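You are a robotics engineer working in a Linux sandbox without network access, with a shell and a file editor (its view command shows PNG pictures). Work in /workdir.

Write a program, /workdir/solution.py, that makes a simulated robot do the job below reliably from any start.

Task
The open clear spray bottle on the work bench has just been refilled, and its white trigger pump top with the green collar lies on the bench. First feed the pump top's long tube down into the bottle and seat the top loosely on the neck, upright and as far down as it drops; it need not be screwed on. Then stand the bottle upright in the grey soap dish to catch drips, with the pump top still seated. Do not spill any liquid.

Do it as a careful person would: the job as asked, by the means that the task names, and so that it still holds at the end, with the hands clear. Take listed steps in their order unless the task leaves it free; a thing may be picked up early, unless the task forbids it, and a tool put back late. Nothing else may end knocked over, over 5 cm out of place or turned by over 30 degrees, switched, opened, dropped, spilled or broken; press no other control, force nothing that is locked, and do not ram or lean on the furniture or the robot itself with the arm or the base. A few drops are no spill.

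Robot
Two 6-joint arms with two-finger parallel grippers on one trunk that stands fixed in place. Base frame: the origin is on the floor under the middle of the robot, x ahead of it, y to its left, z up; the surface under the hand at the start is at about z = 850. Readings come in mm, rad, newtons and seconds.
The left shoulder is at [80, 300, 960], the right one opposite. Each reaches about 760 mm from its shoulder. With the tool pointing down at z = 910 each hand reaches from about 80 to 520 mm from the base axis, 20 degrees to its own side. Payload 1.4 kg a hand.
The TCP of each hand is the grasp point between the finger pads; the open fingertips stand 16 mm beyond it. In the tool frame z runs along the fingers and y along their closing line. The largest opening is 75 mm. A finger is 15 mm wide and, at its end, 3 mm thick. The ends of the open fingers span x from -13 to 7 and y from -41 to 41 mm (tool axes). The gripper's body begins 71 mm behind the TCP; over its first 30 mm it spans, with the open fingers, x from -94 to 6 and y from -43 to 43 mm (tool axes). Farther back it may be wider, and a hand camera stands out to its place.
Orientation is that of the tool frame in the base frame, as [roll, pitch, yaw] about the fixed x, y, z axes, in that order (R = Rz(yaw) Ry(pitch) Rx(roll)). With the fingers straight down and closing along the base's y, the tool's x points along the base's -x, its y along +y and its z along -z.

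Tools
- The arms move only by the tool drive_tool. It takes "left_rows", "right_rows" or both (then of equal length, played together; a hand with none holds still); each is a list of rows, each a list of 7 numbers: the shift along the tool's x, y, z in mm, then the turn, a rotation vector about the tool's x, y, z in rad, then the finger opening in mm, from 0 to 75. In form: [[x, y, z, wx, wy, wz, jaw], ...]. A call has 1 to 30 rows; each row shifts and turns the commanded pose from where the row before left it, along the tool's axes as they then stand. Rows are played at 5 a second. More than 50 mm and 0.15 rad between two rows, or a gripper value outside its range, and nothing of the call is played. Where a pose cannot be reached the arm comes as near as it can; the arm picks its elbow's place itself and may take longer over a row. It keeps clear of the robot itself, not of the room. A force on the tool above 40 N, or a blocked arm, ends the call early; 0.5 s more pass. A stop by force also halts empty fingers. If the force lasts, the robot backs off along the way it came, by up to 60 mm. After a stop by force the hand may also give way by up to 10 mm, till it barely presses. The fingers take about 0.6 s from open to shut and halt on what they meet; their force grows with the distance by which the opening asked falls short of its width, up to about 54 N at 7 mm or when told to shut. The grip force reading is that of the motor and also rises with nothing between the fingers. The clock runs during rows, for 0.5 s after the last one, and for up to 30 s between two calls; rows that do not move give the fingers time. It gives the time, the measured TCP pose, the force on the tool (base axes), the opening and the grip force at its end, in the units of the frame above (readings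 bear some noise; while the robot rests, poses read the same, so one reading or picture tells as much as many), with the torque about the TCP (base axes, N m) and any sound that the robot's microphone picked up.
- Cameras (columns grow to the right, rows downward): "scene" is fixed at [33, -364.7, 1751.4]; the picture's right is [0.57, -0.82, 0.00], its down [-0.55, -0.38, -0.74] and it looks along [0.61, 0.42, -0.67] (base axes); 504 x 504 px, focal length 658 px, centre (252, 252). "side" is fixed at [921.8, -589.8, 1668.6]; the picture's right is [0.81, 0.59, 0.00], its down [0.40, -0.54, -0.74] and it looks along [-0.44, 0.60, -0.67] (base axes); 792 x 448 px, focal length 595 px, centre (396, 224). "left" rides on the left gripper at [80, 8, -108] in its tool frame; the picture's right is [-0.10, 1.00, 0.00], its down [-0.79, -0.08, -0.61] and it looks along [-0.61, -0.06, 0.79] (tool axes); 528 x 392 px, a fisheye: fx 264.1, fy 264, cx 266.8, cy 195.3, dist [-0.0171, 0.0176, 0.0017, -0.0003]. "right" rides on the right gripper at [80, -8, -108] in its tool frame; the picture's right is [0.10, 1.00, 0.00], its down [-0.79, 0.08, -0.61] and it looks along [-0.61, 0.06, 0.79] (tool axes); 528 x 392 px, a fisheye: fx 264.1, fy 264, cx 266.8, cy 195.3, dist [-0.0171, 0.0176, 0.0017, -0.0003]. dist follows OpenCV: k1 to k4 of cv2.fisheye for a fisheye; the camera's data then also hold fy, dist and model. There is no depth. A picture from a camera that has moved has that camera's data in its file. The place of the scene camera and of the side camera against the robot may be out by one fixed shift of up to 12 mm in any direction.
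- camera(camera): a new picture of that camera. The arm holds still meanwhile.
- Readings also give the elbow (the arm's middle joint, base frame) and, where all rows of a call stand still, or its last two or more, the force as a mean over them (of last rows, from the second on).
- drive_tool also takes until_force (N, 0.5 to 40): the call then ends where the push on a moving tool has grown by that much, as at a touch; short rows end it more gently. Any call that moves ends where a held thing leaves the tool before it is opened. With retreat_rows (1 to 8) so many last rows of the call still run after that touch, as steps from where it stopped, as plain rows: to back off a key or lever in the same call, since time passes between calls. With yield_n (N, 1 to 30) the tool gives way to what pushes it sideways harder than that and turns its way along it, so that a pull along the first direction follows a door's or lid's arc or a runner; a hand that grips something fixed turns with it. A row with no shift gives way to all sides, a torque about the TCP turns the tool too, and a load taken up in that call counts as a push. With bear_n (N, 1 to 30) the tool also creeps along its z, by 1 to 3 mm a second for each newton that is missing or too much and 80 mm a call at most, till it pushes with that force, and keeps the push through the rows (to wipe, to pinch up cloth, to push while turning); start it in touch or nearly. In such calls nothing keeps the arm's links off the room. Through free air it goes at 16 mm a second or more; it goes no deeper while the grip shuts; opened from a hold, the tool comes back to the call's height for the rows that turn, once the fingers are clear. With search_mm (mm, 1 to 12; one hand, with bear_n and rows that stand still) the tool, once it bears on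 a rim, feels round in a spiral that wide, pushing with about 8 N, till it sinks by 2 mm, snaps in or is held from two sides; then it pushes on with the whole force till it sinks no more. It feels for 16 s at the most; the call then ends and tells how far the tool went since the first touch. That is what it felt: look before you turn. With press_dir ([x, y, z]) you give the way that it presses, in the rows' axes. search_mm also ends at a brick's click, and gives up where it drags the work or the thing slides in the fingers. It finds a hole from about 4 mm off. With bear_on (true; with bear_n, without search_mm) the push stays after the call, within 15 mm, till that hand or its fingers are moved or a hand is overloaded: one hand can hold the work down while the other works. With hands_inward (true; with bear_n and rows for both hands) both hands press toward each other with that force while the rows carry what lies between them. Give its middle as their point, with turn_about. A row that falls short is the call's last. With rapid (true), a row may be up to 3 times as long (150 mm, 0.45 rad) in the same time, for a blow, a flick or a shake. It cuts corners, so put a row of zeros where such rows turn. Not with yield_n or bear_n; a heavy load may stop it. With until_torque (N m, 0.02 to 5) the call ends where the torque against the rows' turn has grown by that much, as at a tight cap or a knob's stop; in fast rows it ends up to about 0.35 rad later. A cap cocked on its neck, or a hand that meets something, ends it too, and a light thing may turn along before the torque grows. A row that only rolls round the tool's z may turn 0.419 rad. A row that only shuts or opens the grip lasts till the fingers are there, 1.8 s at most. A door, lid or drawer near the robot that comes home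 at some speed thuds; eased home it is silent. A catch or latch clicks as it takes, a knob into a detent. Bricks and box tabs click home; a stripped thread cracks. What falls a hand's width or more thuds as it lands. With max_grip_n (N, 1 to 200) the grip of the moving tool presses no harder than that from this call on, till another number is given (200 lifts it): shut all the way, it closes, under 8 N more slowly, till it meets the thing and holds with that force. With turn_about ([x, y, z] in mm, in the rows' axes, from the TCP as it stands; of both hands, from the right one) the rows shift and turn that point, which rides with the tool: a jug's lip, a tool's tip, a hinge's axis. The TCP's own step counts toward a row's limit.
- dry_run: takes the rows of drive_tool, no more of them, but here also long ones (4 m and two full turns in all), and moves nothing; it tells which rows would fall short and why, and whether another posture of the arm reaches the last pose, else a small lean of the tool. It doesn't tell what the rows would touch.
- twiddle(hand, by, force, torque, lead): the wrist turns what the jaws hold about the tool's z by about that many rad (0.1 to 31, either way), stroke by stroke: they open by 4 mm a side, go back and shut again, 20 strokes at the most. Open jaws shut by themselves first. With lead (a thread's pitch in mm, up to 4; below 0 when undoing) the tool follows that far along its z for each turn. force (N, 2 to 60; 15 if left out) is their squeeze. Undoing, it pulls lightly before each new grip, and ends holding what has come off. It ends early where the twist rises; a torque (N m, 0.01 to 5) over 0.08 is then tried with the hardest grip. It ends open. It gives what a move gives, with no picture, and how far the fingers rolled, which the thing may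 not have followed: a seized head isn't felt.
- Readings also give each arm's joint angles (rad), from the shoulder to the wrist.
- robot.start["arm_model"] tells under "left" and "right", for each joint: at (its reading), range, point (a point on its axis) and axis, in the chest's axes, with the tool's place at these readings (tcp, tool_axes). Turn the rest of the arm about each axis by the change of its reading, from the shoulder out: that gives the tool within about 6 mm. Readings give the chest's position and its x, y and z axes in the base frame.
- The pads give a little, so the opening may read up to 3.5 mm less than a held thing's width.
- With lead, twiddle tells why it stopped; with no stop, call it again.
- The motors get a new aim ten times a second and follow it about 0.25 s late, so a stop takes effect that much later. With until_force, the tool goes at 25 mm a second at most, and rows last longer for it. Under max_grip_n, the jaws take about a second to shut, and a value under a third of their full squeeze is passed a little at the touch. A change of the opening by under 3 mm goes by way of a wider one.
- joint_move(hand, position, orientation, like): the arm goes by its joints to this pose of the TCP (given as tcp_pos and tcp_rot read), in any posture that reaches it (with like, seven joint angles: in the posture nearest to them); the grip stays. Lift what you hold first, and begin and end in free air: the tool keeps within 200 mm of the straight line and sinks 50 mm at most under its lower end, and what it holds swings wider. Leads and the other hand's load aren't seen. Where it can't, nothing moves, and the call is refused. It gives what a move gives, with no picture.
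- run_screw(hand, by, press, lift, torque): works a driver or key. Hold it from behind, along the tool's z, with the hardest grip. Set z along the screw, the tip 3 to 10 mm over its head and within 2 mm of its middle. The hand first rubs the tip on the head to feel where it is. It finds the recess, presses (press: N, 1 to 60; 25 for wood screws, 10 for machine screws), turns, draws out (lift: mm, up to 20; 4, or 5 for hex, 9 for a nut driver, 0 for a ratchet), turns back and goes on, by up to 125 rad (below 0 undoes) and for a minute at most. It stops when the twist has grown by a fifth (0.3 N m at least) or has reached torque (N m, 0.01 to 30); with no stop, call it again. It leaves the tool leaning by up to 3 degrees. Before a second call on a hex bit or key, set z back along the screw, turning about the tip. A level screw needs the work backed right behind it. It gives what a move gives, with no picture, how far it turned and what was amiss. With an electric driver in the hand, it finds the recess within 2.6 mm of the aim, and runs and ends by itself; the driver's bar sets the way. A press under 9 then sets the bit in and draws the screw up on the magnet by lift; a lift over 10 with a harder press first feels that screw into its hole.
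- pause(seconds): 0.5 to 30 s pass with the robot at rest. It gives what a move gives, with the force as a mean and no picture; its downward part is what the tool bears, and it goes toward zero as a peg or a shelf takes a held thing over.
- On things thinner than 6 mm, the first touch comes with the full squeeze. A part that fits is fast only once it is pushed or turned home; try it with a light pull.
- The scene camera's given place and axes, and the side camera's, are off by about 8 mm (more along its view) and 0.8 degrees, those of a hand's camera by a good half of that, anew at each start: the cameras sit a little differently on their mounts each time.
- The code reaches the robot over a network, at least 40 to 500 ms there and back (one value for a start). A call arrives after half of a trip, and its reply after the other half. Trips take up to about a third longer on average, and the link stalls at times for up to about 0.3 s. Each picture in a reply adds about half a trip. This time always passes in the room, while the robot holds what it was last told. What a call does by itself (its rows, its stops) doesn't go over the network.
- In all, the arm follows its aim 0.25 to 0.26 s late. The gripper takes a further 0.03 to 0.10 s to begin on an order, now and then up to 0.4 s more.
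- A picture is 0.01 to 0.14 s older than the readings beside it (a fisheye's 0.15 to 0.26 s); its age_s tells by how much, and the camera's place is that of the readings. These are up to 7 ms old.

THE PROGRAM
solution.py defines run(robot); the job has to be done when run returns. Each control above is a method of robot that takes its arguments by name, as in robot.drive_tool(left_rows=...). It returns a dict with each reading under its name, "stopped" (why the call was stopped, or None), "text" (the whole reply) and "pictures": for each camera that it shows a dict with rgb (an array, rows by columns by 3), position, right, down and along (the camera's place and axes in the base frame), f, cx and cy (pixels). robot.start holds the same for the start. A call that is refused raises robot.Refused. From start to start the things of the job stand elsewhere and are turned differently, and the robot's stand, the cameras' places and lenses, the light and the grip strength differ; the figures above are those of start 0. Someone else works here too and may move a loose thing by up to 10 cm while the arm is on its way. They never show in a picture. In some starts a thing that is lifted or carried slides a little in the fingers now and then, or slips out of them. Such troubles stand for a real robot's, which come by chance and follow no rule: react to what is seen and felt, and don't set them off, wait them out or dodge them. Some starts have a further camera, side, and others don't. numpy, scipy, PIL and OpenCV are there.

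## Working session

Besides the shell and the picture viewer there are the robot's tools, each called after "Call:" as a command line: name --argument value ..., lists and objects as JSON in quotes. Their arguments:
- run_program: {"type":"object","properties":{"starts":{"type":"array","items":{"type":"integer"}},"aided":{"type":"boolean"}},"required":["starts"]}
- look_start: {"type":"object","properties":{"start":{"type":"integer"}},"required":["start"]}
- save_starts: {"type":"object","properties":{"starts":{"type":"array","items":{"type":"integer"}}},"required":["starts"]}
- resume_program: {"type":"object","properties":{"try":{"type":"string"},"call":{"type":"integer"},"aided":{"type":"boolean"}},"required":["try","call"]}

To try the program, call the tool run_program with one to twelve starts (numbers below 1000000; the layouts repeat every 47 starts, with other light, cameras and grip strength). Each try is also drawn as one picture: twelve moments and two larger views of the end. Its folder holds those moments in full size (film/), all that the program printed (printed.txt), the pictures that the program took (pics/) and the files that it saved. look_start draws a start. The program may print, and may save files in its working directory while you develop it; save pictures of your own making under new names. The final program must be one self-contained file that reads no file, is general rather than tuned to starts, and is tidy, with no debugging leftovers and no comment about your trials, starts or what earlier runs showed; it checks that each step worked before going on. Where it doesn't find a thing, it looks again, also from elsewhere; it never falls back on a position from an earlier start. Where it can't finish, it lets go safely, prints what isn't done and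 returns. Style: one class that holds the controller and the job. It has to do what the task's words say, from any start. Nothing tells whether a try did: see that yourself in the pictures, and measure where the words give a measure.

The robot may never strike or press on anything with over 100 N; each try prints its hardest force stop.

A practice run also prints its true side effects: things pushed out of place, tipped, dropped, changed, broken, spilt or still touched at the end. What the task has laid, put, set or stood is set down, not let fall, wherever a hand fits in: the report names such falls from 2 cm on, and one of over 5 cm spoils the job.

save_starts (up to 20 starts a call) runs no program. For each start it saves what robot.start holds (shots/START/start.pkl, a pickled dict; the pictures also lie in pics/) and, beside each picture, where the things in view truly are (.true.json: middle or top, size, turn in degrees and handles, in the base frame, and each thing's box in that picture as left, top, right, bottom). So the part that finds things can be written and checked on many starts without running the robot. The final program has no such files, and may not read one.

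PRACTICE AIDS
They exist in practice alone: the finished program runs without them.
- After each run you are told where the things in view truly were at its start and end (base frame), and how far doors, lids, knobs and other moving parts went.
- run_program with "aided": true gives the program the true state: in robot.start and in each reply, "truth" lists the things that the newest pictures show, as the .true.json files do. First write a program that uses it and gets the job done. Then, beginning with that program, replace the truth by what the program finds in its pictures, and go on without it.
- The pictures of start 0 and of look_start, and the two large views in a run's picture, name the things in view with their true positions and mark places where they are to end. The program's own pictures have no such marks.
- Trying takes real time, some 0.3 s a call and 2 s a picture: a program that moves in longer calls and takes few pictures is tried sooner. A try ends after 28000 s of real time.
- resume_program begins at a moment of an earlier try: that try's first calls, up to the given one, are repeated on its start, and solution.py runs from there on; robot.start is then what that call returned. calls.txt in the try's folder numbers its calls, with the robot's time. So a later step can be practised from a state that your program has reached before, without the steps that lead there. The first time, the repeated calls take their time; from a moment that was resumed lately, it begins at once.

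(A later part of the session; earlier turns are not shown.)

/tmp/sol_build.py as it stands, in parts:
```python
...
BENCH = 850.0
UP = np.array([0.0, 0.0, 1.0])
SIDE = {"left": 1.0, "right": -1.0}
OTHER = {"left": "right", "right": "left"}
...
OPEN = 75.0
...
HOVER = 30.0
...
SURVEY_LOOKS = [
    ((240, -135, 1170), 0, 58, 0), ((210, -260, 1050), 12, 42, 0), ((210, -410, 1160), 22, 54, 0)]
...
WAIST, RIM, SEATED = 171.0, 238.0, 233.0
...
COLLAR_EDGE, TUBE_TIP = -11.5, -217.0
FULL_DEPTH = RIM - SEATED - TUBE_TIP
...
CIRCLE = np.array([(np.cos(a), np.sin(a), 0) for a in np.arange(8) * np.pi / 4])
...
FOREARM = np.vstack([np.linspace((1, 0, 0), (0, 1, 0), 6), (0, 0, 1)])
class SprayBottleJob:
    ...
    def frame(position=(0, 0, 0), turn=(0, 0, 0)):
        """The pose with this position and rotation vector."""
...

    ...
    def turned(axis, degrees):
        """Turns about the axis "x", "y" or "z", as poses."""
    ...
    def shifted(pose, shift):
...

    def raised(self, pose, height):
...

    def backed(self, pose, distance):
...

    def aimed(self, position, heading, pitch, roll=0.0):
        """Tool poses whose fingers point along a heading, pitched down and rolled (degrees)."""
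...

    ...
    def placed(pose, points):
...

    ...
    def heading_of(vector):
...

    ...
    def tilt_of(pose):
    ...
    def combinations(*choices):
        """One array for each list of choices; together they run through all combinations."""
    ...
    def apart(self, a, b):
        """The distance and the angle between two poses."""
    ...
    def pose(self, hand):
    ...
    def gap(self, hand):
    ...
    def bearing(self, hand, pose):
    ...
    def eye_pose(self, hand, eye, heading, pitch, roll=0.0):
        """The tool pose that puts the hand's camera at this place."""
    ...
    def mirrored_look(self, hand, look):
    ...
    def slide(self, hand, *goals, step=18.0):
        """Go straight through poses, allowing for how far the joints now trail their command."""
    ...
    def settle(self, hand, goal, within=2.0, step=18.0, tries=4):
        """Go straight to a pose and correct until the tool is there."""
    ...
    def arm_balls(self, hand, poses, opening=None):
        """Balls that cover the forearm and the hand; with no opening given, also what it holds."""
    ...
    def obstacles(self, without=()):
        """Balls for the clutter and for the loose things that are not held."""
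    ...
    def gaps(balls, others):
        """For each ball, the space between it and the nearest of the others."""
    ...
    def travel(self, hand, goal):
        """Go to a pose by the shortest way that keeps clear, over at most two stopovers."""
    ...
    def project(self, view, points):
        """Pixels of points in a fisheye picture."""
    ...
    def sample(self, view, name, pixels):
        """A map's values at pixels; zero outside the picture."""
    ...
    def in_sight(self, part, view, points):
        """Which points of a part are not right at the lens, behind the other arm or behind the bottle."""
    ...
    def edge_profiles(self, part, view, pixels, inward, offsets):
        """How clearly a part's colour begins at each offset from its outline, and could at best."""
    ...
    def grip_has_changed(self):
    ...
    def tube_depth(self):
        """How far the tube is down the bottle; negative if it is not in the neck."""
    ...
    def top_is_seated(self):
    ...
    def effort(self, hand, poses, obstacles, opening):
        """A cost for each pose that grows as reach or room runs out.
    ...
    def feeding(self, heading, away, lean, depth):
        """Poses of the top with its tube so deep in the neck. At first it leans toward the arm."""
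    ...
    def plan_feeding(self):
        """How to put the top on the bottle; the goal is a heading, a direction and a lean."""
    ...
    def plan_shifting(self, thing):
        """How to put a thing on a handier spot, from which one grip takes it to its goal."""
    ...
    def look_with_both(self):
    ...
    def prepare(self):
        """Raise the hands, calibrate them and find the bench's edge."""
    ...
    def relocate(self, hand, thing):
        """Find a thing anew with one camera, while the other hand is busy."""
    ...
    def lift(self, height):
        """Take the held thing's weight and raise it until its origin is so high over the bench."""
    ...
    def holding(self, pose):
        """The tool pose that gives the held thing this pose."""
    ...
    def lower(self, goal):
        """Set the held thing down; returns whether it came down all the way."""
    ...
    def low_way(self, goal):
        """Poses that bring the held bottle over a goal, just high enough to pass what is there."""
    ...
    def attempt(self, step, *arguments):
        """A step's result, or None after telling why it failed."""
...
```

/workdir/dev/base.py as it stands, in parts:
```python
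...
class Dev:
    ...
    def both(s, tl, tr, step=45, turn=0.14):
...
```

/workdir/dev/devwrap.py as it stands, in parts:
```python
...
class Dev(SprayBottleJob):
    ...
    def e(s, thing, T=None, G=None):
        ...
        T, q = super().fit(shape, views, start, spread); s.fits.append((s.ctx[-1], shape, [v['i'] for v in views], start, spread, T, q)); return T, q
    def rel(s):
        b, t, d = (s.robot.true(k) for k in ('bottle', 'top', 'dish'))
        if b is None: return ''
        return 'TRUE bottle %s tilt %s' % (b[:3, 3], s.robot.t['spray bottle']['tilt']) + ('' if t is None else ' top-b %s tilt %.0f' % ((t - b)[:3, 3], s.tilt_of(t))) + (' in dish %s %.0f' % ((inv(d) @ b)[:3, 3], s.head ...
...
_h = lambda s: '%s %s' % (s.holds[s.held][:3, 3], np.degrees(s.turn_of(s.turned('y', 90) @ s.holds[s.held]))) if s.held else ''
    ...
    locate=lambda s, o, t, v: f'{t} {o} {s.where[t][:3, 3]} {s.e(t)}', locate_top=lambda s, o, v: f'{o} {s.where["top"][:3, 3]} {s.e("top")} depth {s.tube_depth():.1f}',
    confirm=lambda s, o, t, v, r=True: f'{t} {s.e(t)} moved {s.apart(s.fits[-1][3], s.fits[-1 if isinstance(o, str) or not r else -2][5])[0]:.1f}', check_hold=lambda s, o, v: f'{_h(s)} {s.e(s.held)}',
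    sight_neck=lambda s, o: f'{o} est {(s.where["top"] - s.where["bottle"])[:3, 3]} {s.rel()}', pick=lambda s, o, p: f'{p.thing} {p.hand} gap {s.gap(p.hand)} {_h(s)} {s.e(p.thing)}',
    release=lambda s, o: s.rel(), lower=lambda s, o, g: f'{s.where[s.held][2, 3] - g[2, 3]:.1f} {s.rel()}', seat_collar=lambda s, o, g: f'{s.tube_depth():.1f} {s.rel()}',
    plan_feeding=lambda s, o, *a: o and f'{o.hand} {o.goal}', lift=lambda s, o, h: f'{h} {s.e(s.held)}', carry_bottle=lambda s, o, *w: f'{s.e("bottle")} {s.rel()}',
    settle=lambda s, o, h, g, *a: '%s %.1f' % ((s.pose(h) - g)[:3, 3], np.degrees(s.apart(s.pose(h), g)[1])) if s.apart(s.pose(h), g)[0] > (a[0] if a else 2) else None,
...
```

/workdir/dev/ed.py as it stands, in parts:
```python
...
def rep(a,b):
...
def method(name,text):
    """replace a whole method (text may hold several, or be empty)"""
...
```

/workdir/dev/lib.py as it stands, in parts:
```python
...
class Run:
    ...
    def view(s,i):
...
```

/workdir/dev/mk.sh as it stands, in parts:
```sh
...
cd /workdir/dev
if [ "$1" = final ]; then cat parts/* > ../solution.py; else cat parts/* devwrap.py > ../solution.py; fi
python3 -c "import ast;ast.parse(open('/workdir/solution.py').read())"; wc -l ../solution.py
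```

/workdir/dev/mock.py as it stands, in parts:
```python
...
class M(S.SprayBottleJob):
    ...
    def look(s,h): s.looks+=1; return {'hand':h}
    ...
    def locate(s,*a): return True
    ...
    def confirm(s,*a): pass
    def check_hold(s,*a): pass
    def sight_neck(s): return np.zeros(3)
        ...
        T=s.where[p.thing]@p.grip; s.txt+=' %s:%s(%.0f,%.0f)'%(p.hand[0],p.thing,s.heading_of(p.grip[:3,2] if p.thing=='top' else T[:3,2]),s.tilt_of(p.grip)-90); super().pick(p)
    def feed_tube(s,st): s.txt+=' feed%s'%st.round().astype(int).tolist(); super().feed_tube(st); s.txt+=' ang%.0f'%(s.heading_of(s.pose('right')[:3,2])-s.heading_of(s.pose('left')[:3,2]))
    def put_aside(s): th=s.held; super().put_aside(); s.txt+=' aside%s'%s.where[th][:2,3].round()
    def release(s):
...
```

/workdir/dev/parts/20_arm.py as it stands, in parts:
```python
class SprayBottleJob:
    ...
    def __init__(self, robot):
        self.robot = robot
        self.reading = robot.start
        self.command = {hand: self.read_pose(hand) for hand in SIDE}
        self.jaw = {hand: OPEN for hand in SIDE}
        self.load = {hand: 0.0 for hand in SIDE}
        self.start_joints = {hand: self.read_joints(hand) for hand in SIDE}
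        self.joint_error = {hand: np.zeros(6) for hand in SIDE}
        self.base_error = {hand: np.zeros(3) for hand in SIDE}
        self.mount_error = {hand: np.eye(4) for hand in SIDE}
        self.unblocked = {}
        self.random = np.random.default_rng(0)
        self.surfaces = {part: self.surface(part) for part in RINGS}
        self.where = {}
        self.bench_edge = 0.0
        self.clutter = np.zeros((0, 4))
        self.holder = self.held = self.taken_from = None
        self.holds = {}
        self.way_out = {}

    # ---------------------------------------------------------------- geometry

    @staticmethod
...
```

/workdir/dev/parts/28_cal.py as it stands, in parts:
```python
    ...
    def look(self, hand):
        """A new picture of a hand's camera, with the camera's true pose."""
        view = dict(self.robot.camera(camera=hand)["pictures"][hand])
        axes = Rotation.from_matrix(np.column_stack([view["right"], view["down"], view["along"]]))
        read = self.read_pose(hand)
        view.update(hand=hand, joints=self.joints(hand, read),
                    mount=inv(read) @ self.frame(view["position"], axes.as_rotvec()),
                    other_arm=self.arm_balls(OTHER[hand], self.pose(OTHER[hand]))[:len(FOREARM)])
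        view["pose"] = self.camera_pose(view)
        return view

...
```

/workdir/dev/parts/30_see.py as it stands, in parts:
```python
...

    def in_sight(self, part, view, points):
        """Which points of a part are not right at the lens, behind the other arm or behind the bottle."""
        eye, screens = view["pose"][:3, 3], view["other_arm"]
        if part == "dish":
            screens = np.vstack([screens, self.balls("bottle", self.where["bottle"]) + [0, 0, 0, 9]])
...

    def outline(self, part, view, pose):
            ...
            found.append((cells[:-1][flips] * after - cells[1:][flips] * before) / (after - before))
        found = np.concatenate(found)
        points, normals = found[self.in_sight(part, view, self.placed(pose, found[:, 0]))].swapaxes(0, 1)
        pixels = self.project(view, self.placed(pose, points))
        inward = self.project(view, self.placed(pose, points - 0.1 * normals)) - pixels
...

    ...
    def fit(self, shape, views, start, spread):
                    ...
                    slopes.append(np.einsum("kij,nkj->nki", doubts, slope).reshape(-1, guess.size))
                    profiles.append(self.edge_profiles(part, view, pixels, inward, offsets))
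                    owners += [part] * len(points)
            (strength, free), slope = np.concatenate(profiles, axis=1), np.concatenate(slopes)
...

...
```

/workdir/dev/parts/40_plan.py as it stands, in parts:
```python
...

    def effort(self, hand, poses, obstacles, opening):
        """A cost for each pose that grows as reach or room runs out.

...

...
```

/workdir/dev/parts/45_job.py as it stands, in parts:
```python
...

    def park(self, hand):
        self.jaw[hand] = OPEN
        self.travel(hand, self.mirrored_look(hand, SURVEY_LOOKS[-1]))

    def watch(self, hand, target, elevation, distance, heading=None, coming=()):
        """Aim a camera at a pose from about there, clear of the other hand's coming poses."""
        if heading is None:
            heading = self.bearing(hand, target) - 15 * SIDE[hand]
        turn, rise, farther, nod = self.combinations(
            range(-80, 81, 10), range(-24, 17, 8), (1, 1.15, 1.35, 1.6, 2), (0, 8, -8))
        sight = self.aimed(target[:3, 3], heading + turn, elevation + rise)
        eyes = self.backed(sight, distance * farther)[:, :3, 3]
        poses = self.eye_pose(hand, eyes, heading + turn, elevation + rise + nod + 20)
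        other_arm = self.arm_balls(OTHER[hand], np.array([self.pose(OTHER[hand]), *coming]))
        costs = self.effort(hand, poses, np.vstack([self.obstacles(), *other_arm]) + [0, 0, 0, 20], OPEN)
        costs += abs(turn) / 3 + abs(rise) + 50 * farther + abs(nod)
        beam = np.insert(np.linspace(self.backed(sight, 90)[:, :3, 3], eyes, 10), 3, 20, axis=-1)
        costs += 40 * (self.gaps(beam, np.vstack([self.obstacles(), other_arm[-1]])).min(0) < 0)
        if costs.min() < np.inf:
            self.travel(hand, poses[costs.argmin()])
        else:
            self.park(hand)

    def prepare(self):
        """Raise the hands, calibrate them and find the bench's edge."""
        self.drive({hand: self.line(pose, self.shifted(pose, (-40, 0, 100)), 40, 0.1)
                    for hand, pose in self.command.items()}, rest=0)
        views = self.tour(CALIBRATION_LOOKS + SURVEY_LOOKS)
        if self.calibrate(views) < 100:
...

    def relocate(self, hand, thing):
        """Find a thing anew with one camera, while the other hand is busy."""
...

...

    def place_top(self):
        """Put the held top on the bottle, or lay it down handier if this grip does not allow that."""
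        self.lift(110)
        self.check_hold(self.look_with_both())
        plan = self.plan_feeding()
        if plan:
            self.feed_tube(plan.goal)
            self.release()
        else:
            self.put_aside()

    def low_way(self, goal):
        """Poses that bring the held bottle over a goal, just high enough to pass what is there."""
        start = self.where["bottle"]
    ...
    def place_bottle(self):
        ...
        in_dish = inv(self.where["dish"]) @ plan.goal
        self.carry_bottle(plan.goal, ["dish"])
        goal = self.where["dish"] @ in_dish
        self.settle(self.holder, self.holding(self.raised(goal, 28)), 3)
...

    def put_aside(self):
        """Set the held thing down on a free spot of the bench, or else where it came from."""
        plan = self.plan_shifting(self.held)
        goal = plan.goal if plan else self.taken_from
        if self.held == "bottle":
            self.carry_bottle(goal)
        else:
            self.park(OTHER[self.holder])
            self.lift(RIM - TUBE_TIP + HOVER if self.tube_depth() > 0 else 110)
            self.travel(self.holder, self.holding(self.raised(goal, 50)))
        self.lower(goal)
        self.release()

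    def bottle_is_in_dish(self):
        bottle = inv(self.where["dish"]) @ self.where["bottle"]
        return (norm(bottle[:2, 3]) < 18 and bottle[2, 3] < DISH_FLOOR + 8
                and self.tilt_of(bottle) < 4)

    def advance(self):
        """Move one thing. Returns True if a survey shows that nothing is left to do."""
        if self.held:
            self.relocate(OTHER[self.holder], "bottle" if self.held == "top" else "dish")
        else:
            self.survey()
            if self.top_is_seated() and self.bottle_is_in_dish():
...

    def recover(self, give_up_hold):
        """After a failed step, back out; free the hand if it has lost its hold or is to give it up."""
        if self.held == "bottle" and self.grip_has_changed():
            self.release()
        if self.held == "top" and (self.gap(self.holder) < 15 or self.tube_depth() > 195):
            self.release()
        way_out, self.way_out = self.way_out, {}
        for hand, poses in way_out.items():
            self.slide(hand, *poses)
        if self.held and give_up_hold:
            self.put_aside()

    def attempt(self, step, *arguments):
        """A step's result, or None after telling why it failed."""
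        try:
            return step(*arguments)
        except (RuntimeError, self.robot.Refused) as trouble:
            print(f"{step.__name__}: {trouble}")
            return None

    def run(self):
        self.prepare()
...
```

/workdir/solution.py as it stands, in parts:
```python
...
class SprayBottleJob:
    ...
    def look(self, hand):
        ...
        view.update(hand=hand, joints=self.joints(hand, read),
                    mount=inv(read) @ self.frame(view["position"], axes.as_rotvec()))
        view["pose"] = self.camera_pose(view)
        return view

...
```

```bash
cd /workdir/dev; cat > /tmp/e1.py <<'EOF'
from ed import *
rep('''axes.as_rotvec()),
                    other_arm=self.arm_balls(OTHER[hand], self.pose(OTHER[hand]))[:len(FOREARM)])
''','''axes.as_rotvec()))
''')
rep('''        found = np.concatenate(found)
        points, normals = found[self.in_sight(part, view, self.placed(pose, found[:, 0]))].swapaxes(0, 1)
''','''        found, nearest = np.concatenate(found), 80 if part == "tube" else 0
        points, normals = found[norm(found[:, 0] - eye, axis=1) > nearest].swapaxes(0, 1)
''')
method('in_sight','''
    def behind_bottle(self, view, points):
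        eye, balls = view["pose"][:3, 3], self.balls("bottle", self.where["bottle"])
        rays, centres = points[:, None] - eye, balls[:, :3] - eye
        share = (rays * centres).sum(2, keepdims=True) / (rays * rays).sum(2, keepdims=True)
        return (norm(rays * share.clip(0, 1) - centres, axis=2) < balls[:, 3] + 9).any(1)

    def shows_dish(self, view):
        points = self.placed(self.where["dish"], CIRCLE * 40 + 20 * UP)
        free = self.sample(view, "free", self.project(view, points))
        return (free * ~self.behind_bottle(view, points)).mean() > 0.8
''')
rep('''                    profiles.append(self.edge_profiles(part, view, pixels, inward, offsets))
''','''                    strength, free = self.edge_profiles(part, view, pixels, inward, offsets)
                    if part == "dish":
                        hidden = self.behind_bottle(view, self.placed(seen, points))
                        strength[hidden], free[hidden] = 0, free[hidden] / 4
                    profiles.append((strength, free))
''')
rep('''        self.way_out = {}

    # ---------------------------------------------------------------- geometry''','''        self.way_out = {}
        self.setbacks = 0

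    # ---------------------------------------------------------------- geometry''')
method('watch','''
    def watch(self, hand, target, elevation, distance, heading=None, coming=()):
        """Aim a camera at a pose from about there, clear of the other hand's coming poses.

        After each setback it looks from another side.
        """
        if heading is None:
            heading = self.bearing(hand, target) - 15 * SIDE[hand]
        heading += (0, 30, -25)[self.setbacks % 3] * SIDE[hand]
        turn, rise, farther, nod = self.combinations(
            range(-80, 81, 10), range(-24, 17, 8), (1, 1.15, 1.35, 1.6, 2), (0, 8, -8))
        sight = self.aimed(target[:3, 3], heading + turn, elevation + rise)
        eyes = self.backed(sight, distance * farther)[:, :3, 3]
        poses = self.eye_pose(hand, eyes, heading + turn, elevation + rise + nod + 20)
        other_arm = self.arm_balls(OTHER[hand], np.array([self.pose(OTHER[hand]), *coming]))
        costs = self.effort(hand, poses, np.vstack([self.obstacles(), *other_arm]) + [0, 0, 0, 20])
        costs += abs(turn) / 3 + abs(rise) + 50 * farther + abs(nod)
        beam = np.insert(np.linspace(self.backed(sight, 90)[:, :3, 3], eyes, 10), 3, 20, axis=-1)
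        costs += 40 * (self.gaps(beam, np.vstack([self.obstacles(), other_arm[-1]])).min(0) < 0)
        if costs.min() < np.inf:
            self.travel(hand, poses[costs.argmin()])
        else:
            self.park(hand)
''')
rep('def effort(self, hand, poses, obstacles, opening):','def effort(self, hand, poses, obstacles, opening=None):')
method('park','''
    def park(self, hand):
        if hand != self.holder:
            self.jaw[hand] = OPEN
            self.travel(hand, self.mirrored_look(hand, SURVEY_LOOKS[-1]))
''')
method('relocate','''
    def relocate_bottle(self):
        """Find the bottle anew while the top is held: roughly with the free hand, then with both."""
        views, watcher = [], OTHER[self.holder]
        for hand, turn in ((watcher, -30), (watcher, 20), (self.holder, 10)):
            middle = self.raised(self.where["bottle"], 100)
            self.watch(hand, middle, 36, 380, self.bearing(hand, middle) + turn * SIDE[hand])
            views.append(self.look(hand))
            if len(views) > 1 and not self.locate("bottle", views):
                raise RuntimeError("the bottle is not to be seen")
''')
method('seat_collar','''
    def seat_collar(self, heading, low_side):
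        """Hook the tilted collar over the rim on one side, slide it on and right it."""
        hand = self.holder

        def tool_at(aside, height, tilt):
            edge = (self.turned("z", low_side) @ self.frame((aside, 0, height))
                    @ self.turned("y", tilt) @ self.turned("z", heading - low_side))
            rim = self.placed(self.where["bottle"], RIM * UP)
            return self.holding(self.shifted(edge, rim) @ self.frame(-COLLAR_EDGE * UP))

        for _ in range(3):
            self.settle(hand, tool_at(4, 9, 6), 1.5, step=6)
            if norm(self.sight_neck()) < 1.2:
                break
        self.slide(hand, tool_at(4, -3, 6), step=3)
        self.slide(hand, tool_at(-4, -6, 6), step=1.5)
        self.slide(hand, tool_at(-1, -12, 2), tool_at(0, -22, 0), step=3)

    def seat_top(self, heading):
        """Try to seat the collar from either end of the bottle's long axis, along which it tips least."""
        hand, watcher = self.holder, OTHER[self.holder]
        along = heading + (self.heading_of(self.where["bottle"][:3, 0]) - heading + 90) % 180 - 90
        for _ in range(3):
            self.watch(watcher, self.raised(self.where["bottle"], RIM), -12, 220,
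                       self.heading_of(self.pose(hand)[:3, 2]) - 80 * SIDE[watcher],
                       [self.raised(self.pose(hand), self.tube_depth() - FULL_DEPTH)])
            self.check_hold(self.look_with_both())
            for low_side in (along, along + 180):
                self.seat_collar(heading, low_side)
                if self.top_is_seated():
                    return
                self.lift(RIM - COLLAR_EDGE + 10)
            self.setbacks += 1
''')
method('feed_tube','''
    def feed_tube(self, plan):
        """Lead the tube down through the neck while the other hand watches."""
        hand, watcher = self.holder, OTHER[self.holder]

        def tool_at(depth):
            return self.holding(self.feeding(*plan.goal, depth))

        def advance_to(depth):
            depths = np.append(np.arange(max(self.tube_depth(), -HOVER) + 12, depth - 3, 12), depth)
            self.way_out = {hand: tool_at(np.linspace(depths[0] - 12, -HOVER, 15))}
            self.slide(hand, *tool_at(depths))
            if self.apart(self.pose(hand), tool_at(depth))[0] > 12:
                raise RuntimeError("the tube does not go down")
            self.settle(hand, tool_at(depth))

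        self.park(watcher)
        self.travel(hand, tool_at(-HOVER))
        self.watch(watcher, self.raised(self.where["bottle"], RIM), 14, 340,
                   coming=tool_at([80, FULL_DEPTH, -HOVER]))
        for depth in (-15, -8, 25, 90, 180):
            views = self.look_with_both()
            self.confirm("bottle", [view for view in views if view["hand"] == watcher], depth == -15)
            self.check_hold(views)
            if self.tilt_of(inv(self.holds["top"]) @ inv(plan.grip)) > 9:
                raise RuntimeError("the top has turned in the fingers")
            if depth < 0:
                self.settle(hand, tool_at(depth), 1.2)
            else:
                advance_to(depth)
''')
method('place_top','''
    def place_top(self):
        """Put the held top on the bottle, or lay it down handier if this grip does not allow that."""
        self.lift(110)
        self.check_hold(self.look_with_both())
        plan = self.plan_feeding()
        if not plan:
            return self.put_aside()
        if self.tube_depth() < 150:
            self.feed_tube(plan)
        self.seat_top(plan.goal[0])
        return self.release()
''')
method('carry_bottle','''
    def carry_bottle(self, goal):
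        """Bring the held bottle over a goal, with checks at each stage; returns the last pictures."""
        hand, way = self.holder, self.low_way(goal)
        self.watch(OTHER[hand], self.raised(goal, 60), 32, 360, coming=self.holding(way))
        for stage in np.split(way, 1 + np.flatnonzero(abs(np.diff(way[:, 2, 3])) > 1)) + [way[-1:]]:
            self.lift(stage[0, 2, 3] - BENCH)
            views = self.look_with_both()
            self.check_hold(views)
            if goal is not self.taken_from and any(map(self.shows_dish, views)):
                self.confirm("dish", views)
            self.slide(hand, *self.holding(stage))
        return views
''')
rep('''        self.carry_bottle(plan.goal, ["dish"])
''','''        self.confirm("dish", self.carry_bottle(plan.goal))
''')
method('put_aside','''
    def put_aside(self):
        """Set the held thing down on a handier spot of the bench, or else where it came from."""
        plan = self.plan_shifting(self.held)
        self.put_down(plan.goal if plan else self.taken_from)

    def put_down(self, goal):
        """Set the held thing down; a top with its tube deep in the bottle stays there."""
        if self.held == "bottle":
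            self.carry_bottle(goal)
            self.lower(goal)
        elif self.tube_depth() < 150:
            self.park(OTHER[self.holder])
            self.lift(RIM - TUBE_TIP + HOVER if self.tube_depth() > 0 else 110)
            self.travel(self.holder, self.holding(self.raised(goal, 50)))
            self.lower(goal)
        self.release()
''')
rep('''            self.relocate(OTHER[self.holder], "bottle" if self.held == "top" else "dish")
        else:
''','''            self.relocate_bottle()
        elif not self.held:
''')
rep('''        if self.held:
            self.relocate_bottle()''','''        if self.held == "top" and self.tube_depth() < 0:
            self.relocate_bottle()''')
method('recover','''
    def recover(self, give_up_hold):
        """After a failed step, back out. Only a top that is still held well may stay in the hand."""
        if self.held == "bottle" and self.grip_has_changed():
            self.release()
        if self.held == "top" and (self.gap(self.holder) < 15 or self.tube_depth() > 195):
            self.release()
        way_out, self.way_out = self.way_out, {}
        for hand, poses in way_out.items():
            self.slide(hand, *poses)
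        if self.held == "bottle":
            self.put_down(self.taken_from)
        elif self.held and give_up_hold:
            self.put_aside()

    def let_go(self):
        """As a last resort, lower what is still held straight down and release it."""
        lowest = self.balls(self.held, self.where[self.held]) @ [0, 0, 1, -1]
        self.attempt(self.lower, self.raised(self.where[self.held], BENCH - lowest.min()))
        self.release()
''')
method('run','''
    def work(self):
        """Go on until the job is seen to be done, or until it keeps failing."""
        self.prepare()
        failures = 0
        for _ in range(16):
            done = self.attempt(self.advance)
            if done:
                return True
            failures = failures + 1 if done is None else 0
            if failures:
                self.setbacks += 1
                self.attempt(self.recover, failures >= 2)
            if failures >= 5:
                break
        return False

    def run(self):
        if not self.attempt(self.work):
            print("Not done: the bottle is not seen standing in the dish with its top seated.")
        if self.held:
            self.attempt(self.let_go)
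        for hand in SIDE:
            self.attempt(self.park, hand)
''')
EOF
PYTHONPATH=. python /tmp/e1.py
sed -i "s/def feed_tube(s,st): s.txt+=' feed%s'%st.round/def shows_dish(s,v): return True\n    def feed_tube(s,st): s.txt+=' feed%s'%st.goal.round/" mock.py
python - <<'EOF'
s=open('devwrap.py').read()
s=s.replace("""check_hold=lambda s, o, v: f'{_h(s)} {s.e(s.held)}',""","""check_hold=lambda s, o, v: f'{_h(s)} {s.e(s.held)} {s.tip(v)}',""")
s=s.replace("""    def rel(s):""","""    def tip(s, V):
        t = [v['true']['top'] for v in V if v['true']['top'] is not None]; b = V[-1]['true']['bottle']
        if s.held != 'top' or not t or b is None: return ''
        p = s.placed(t[-1], (6, 0, -217)) - b[:3, 3] - RIM * UP
        return 'tip %s' % p if norm(p) < 50 else ''
    def rel(s):""")
open('devwrap.py','w').write(s)
EOF
python mock.py 27 0 23 2>&1 | cut -c1-200; ./mk.sh; cat mk.sh
```

```text
27 e360  c73 r:bottle(29,0) aside[470.  60.] c179 r:top(-90,16) aside[ 470. -120.] c74 r:top(-90,0) feed[128, 41, 5] ang83 c28 r:bottle(42,-10) | rows 900 calls 126 pics 108 4s
0 e360  c34 r:top(12,-8) feed[0, 12, 13] ang51 c80 r:bottle(-1,0) aside[500.  -0.] c26 r:bottle(15,-10) | rows 769 calls 99 pics 86 1s
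23 e410  c42 r:top(12,0) feed[24, 35, 13] ang75 c53 l:bottle(19,0) aside[510.   0.] c22 l:bottle(-15,-10) | rows 756 calls 99 pics 86 1s
1468 ../solution.py
#!/bin/bash
cd /workdir/dev
if [ "$1" = final ]; then cat parts/* > ../solution.py; else cat parts/* devwrap.py > ../solution.py; fi
python3 -c "import ast;ast.parse(open('/workdir/solution.py').read())"; wc -l ../solution.py
```

```bash
cd /workdir/dev; cat > /tmp/e1.py <<'EOF'
from ed import *
rep('def carry_bottle(self, goal):','def carry_bottle(self, goal, to_dish=False):')
rep('if goal is not self.taken_from and any(','if to_dish and any(')
rep('self.carry_bottle(plan.goal))','self.carry_bottle(plan.goal, to_dish=True))')
EOF
PYTHONPATH=. python /tmp/e1.py; sed -i 's/seat_collar=lambda s, o, g:/seat_collar=lambda s, o, *g:/' devwrap.py; ./mk.sh
```

```text
1468 ../solution.py
```

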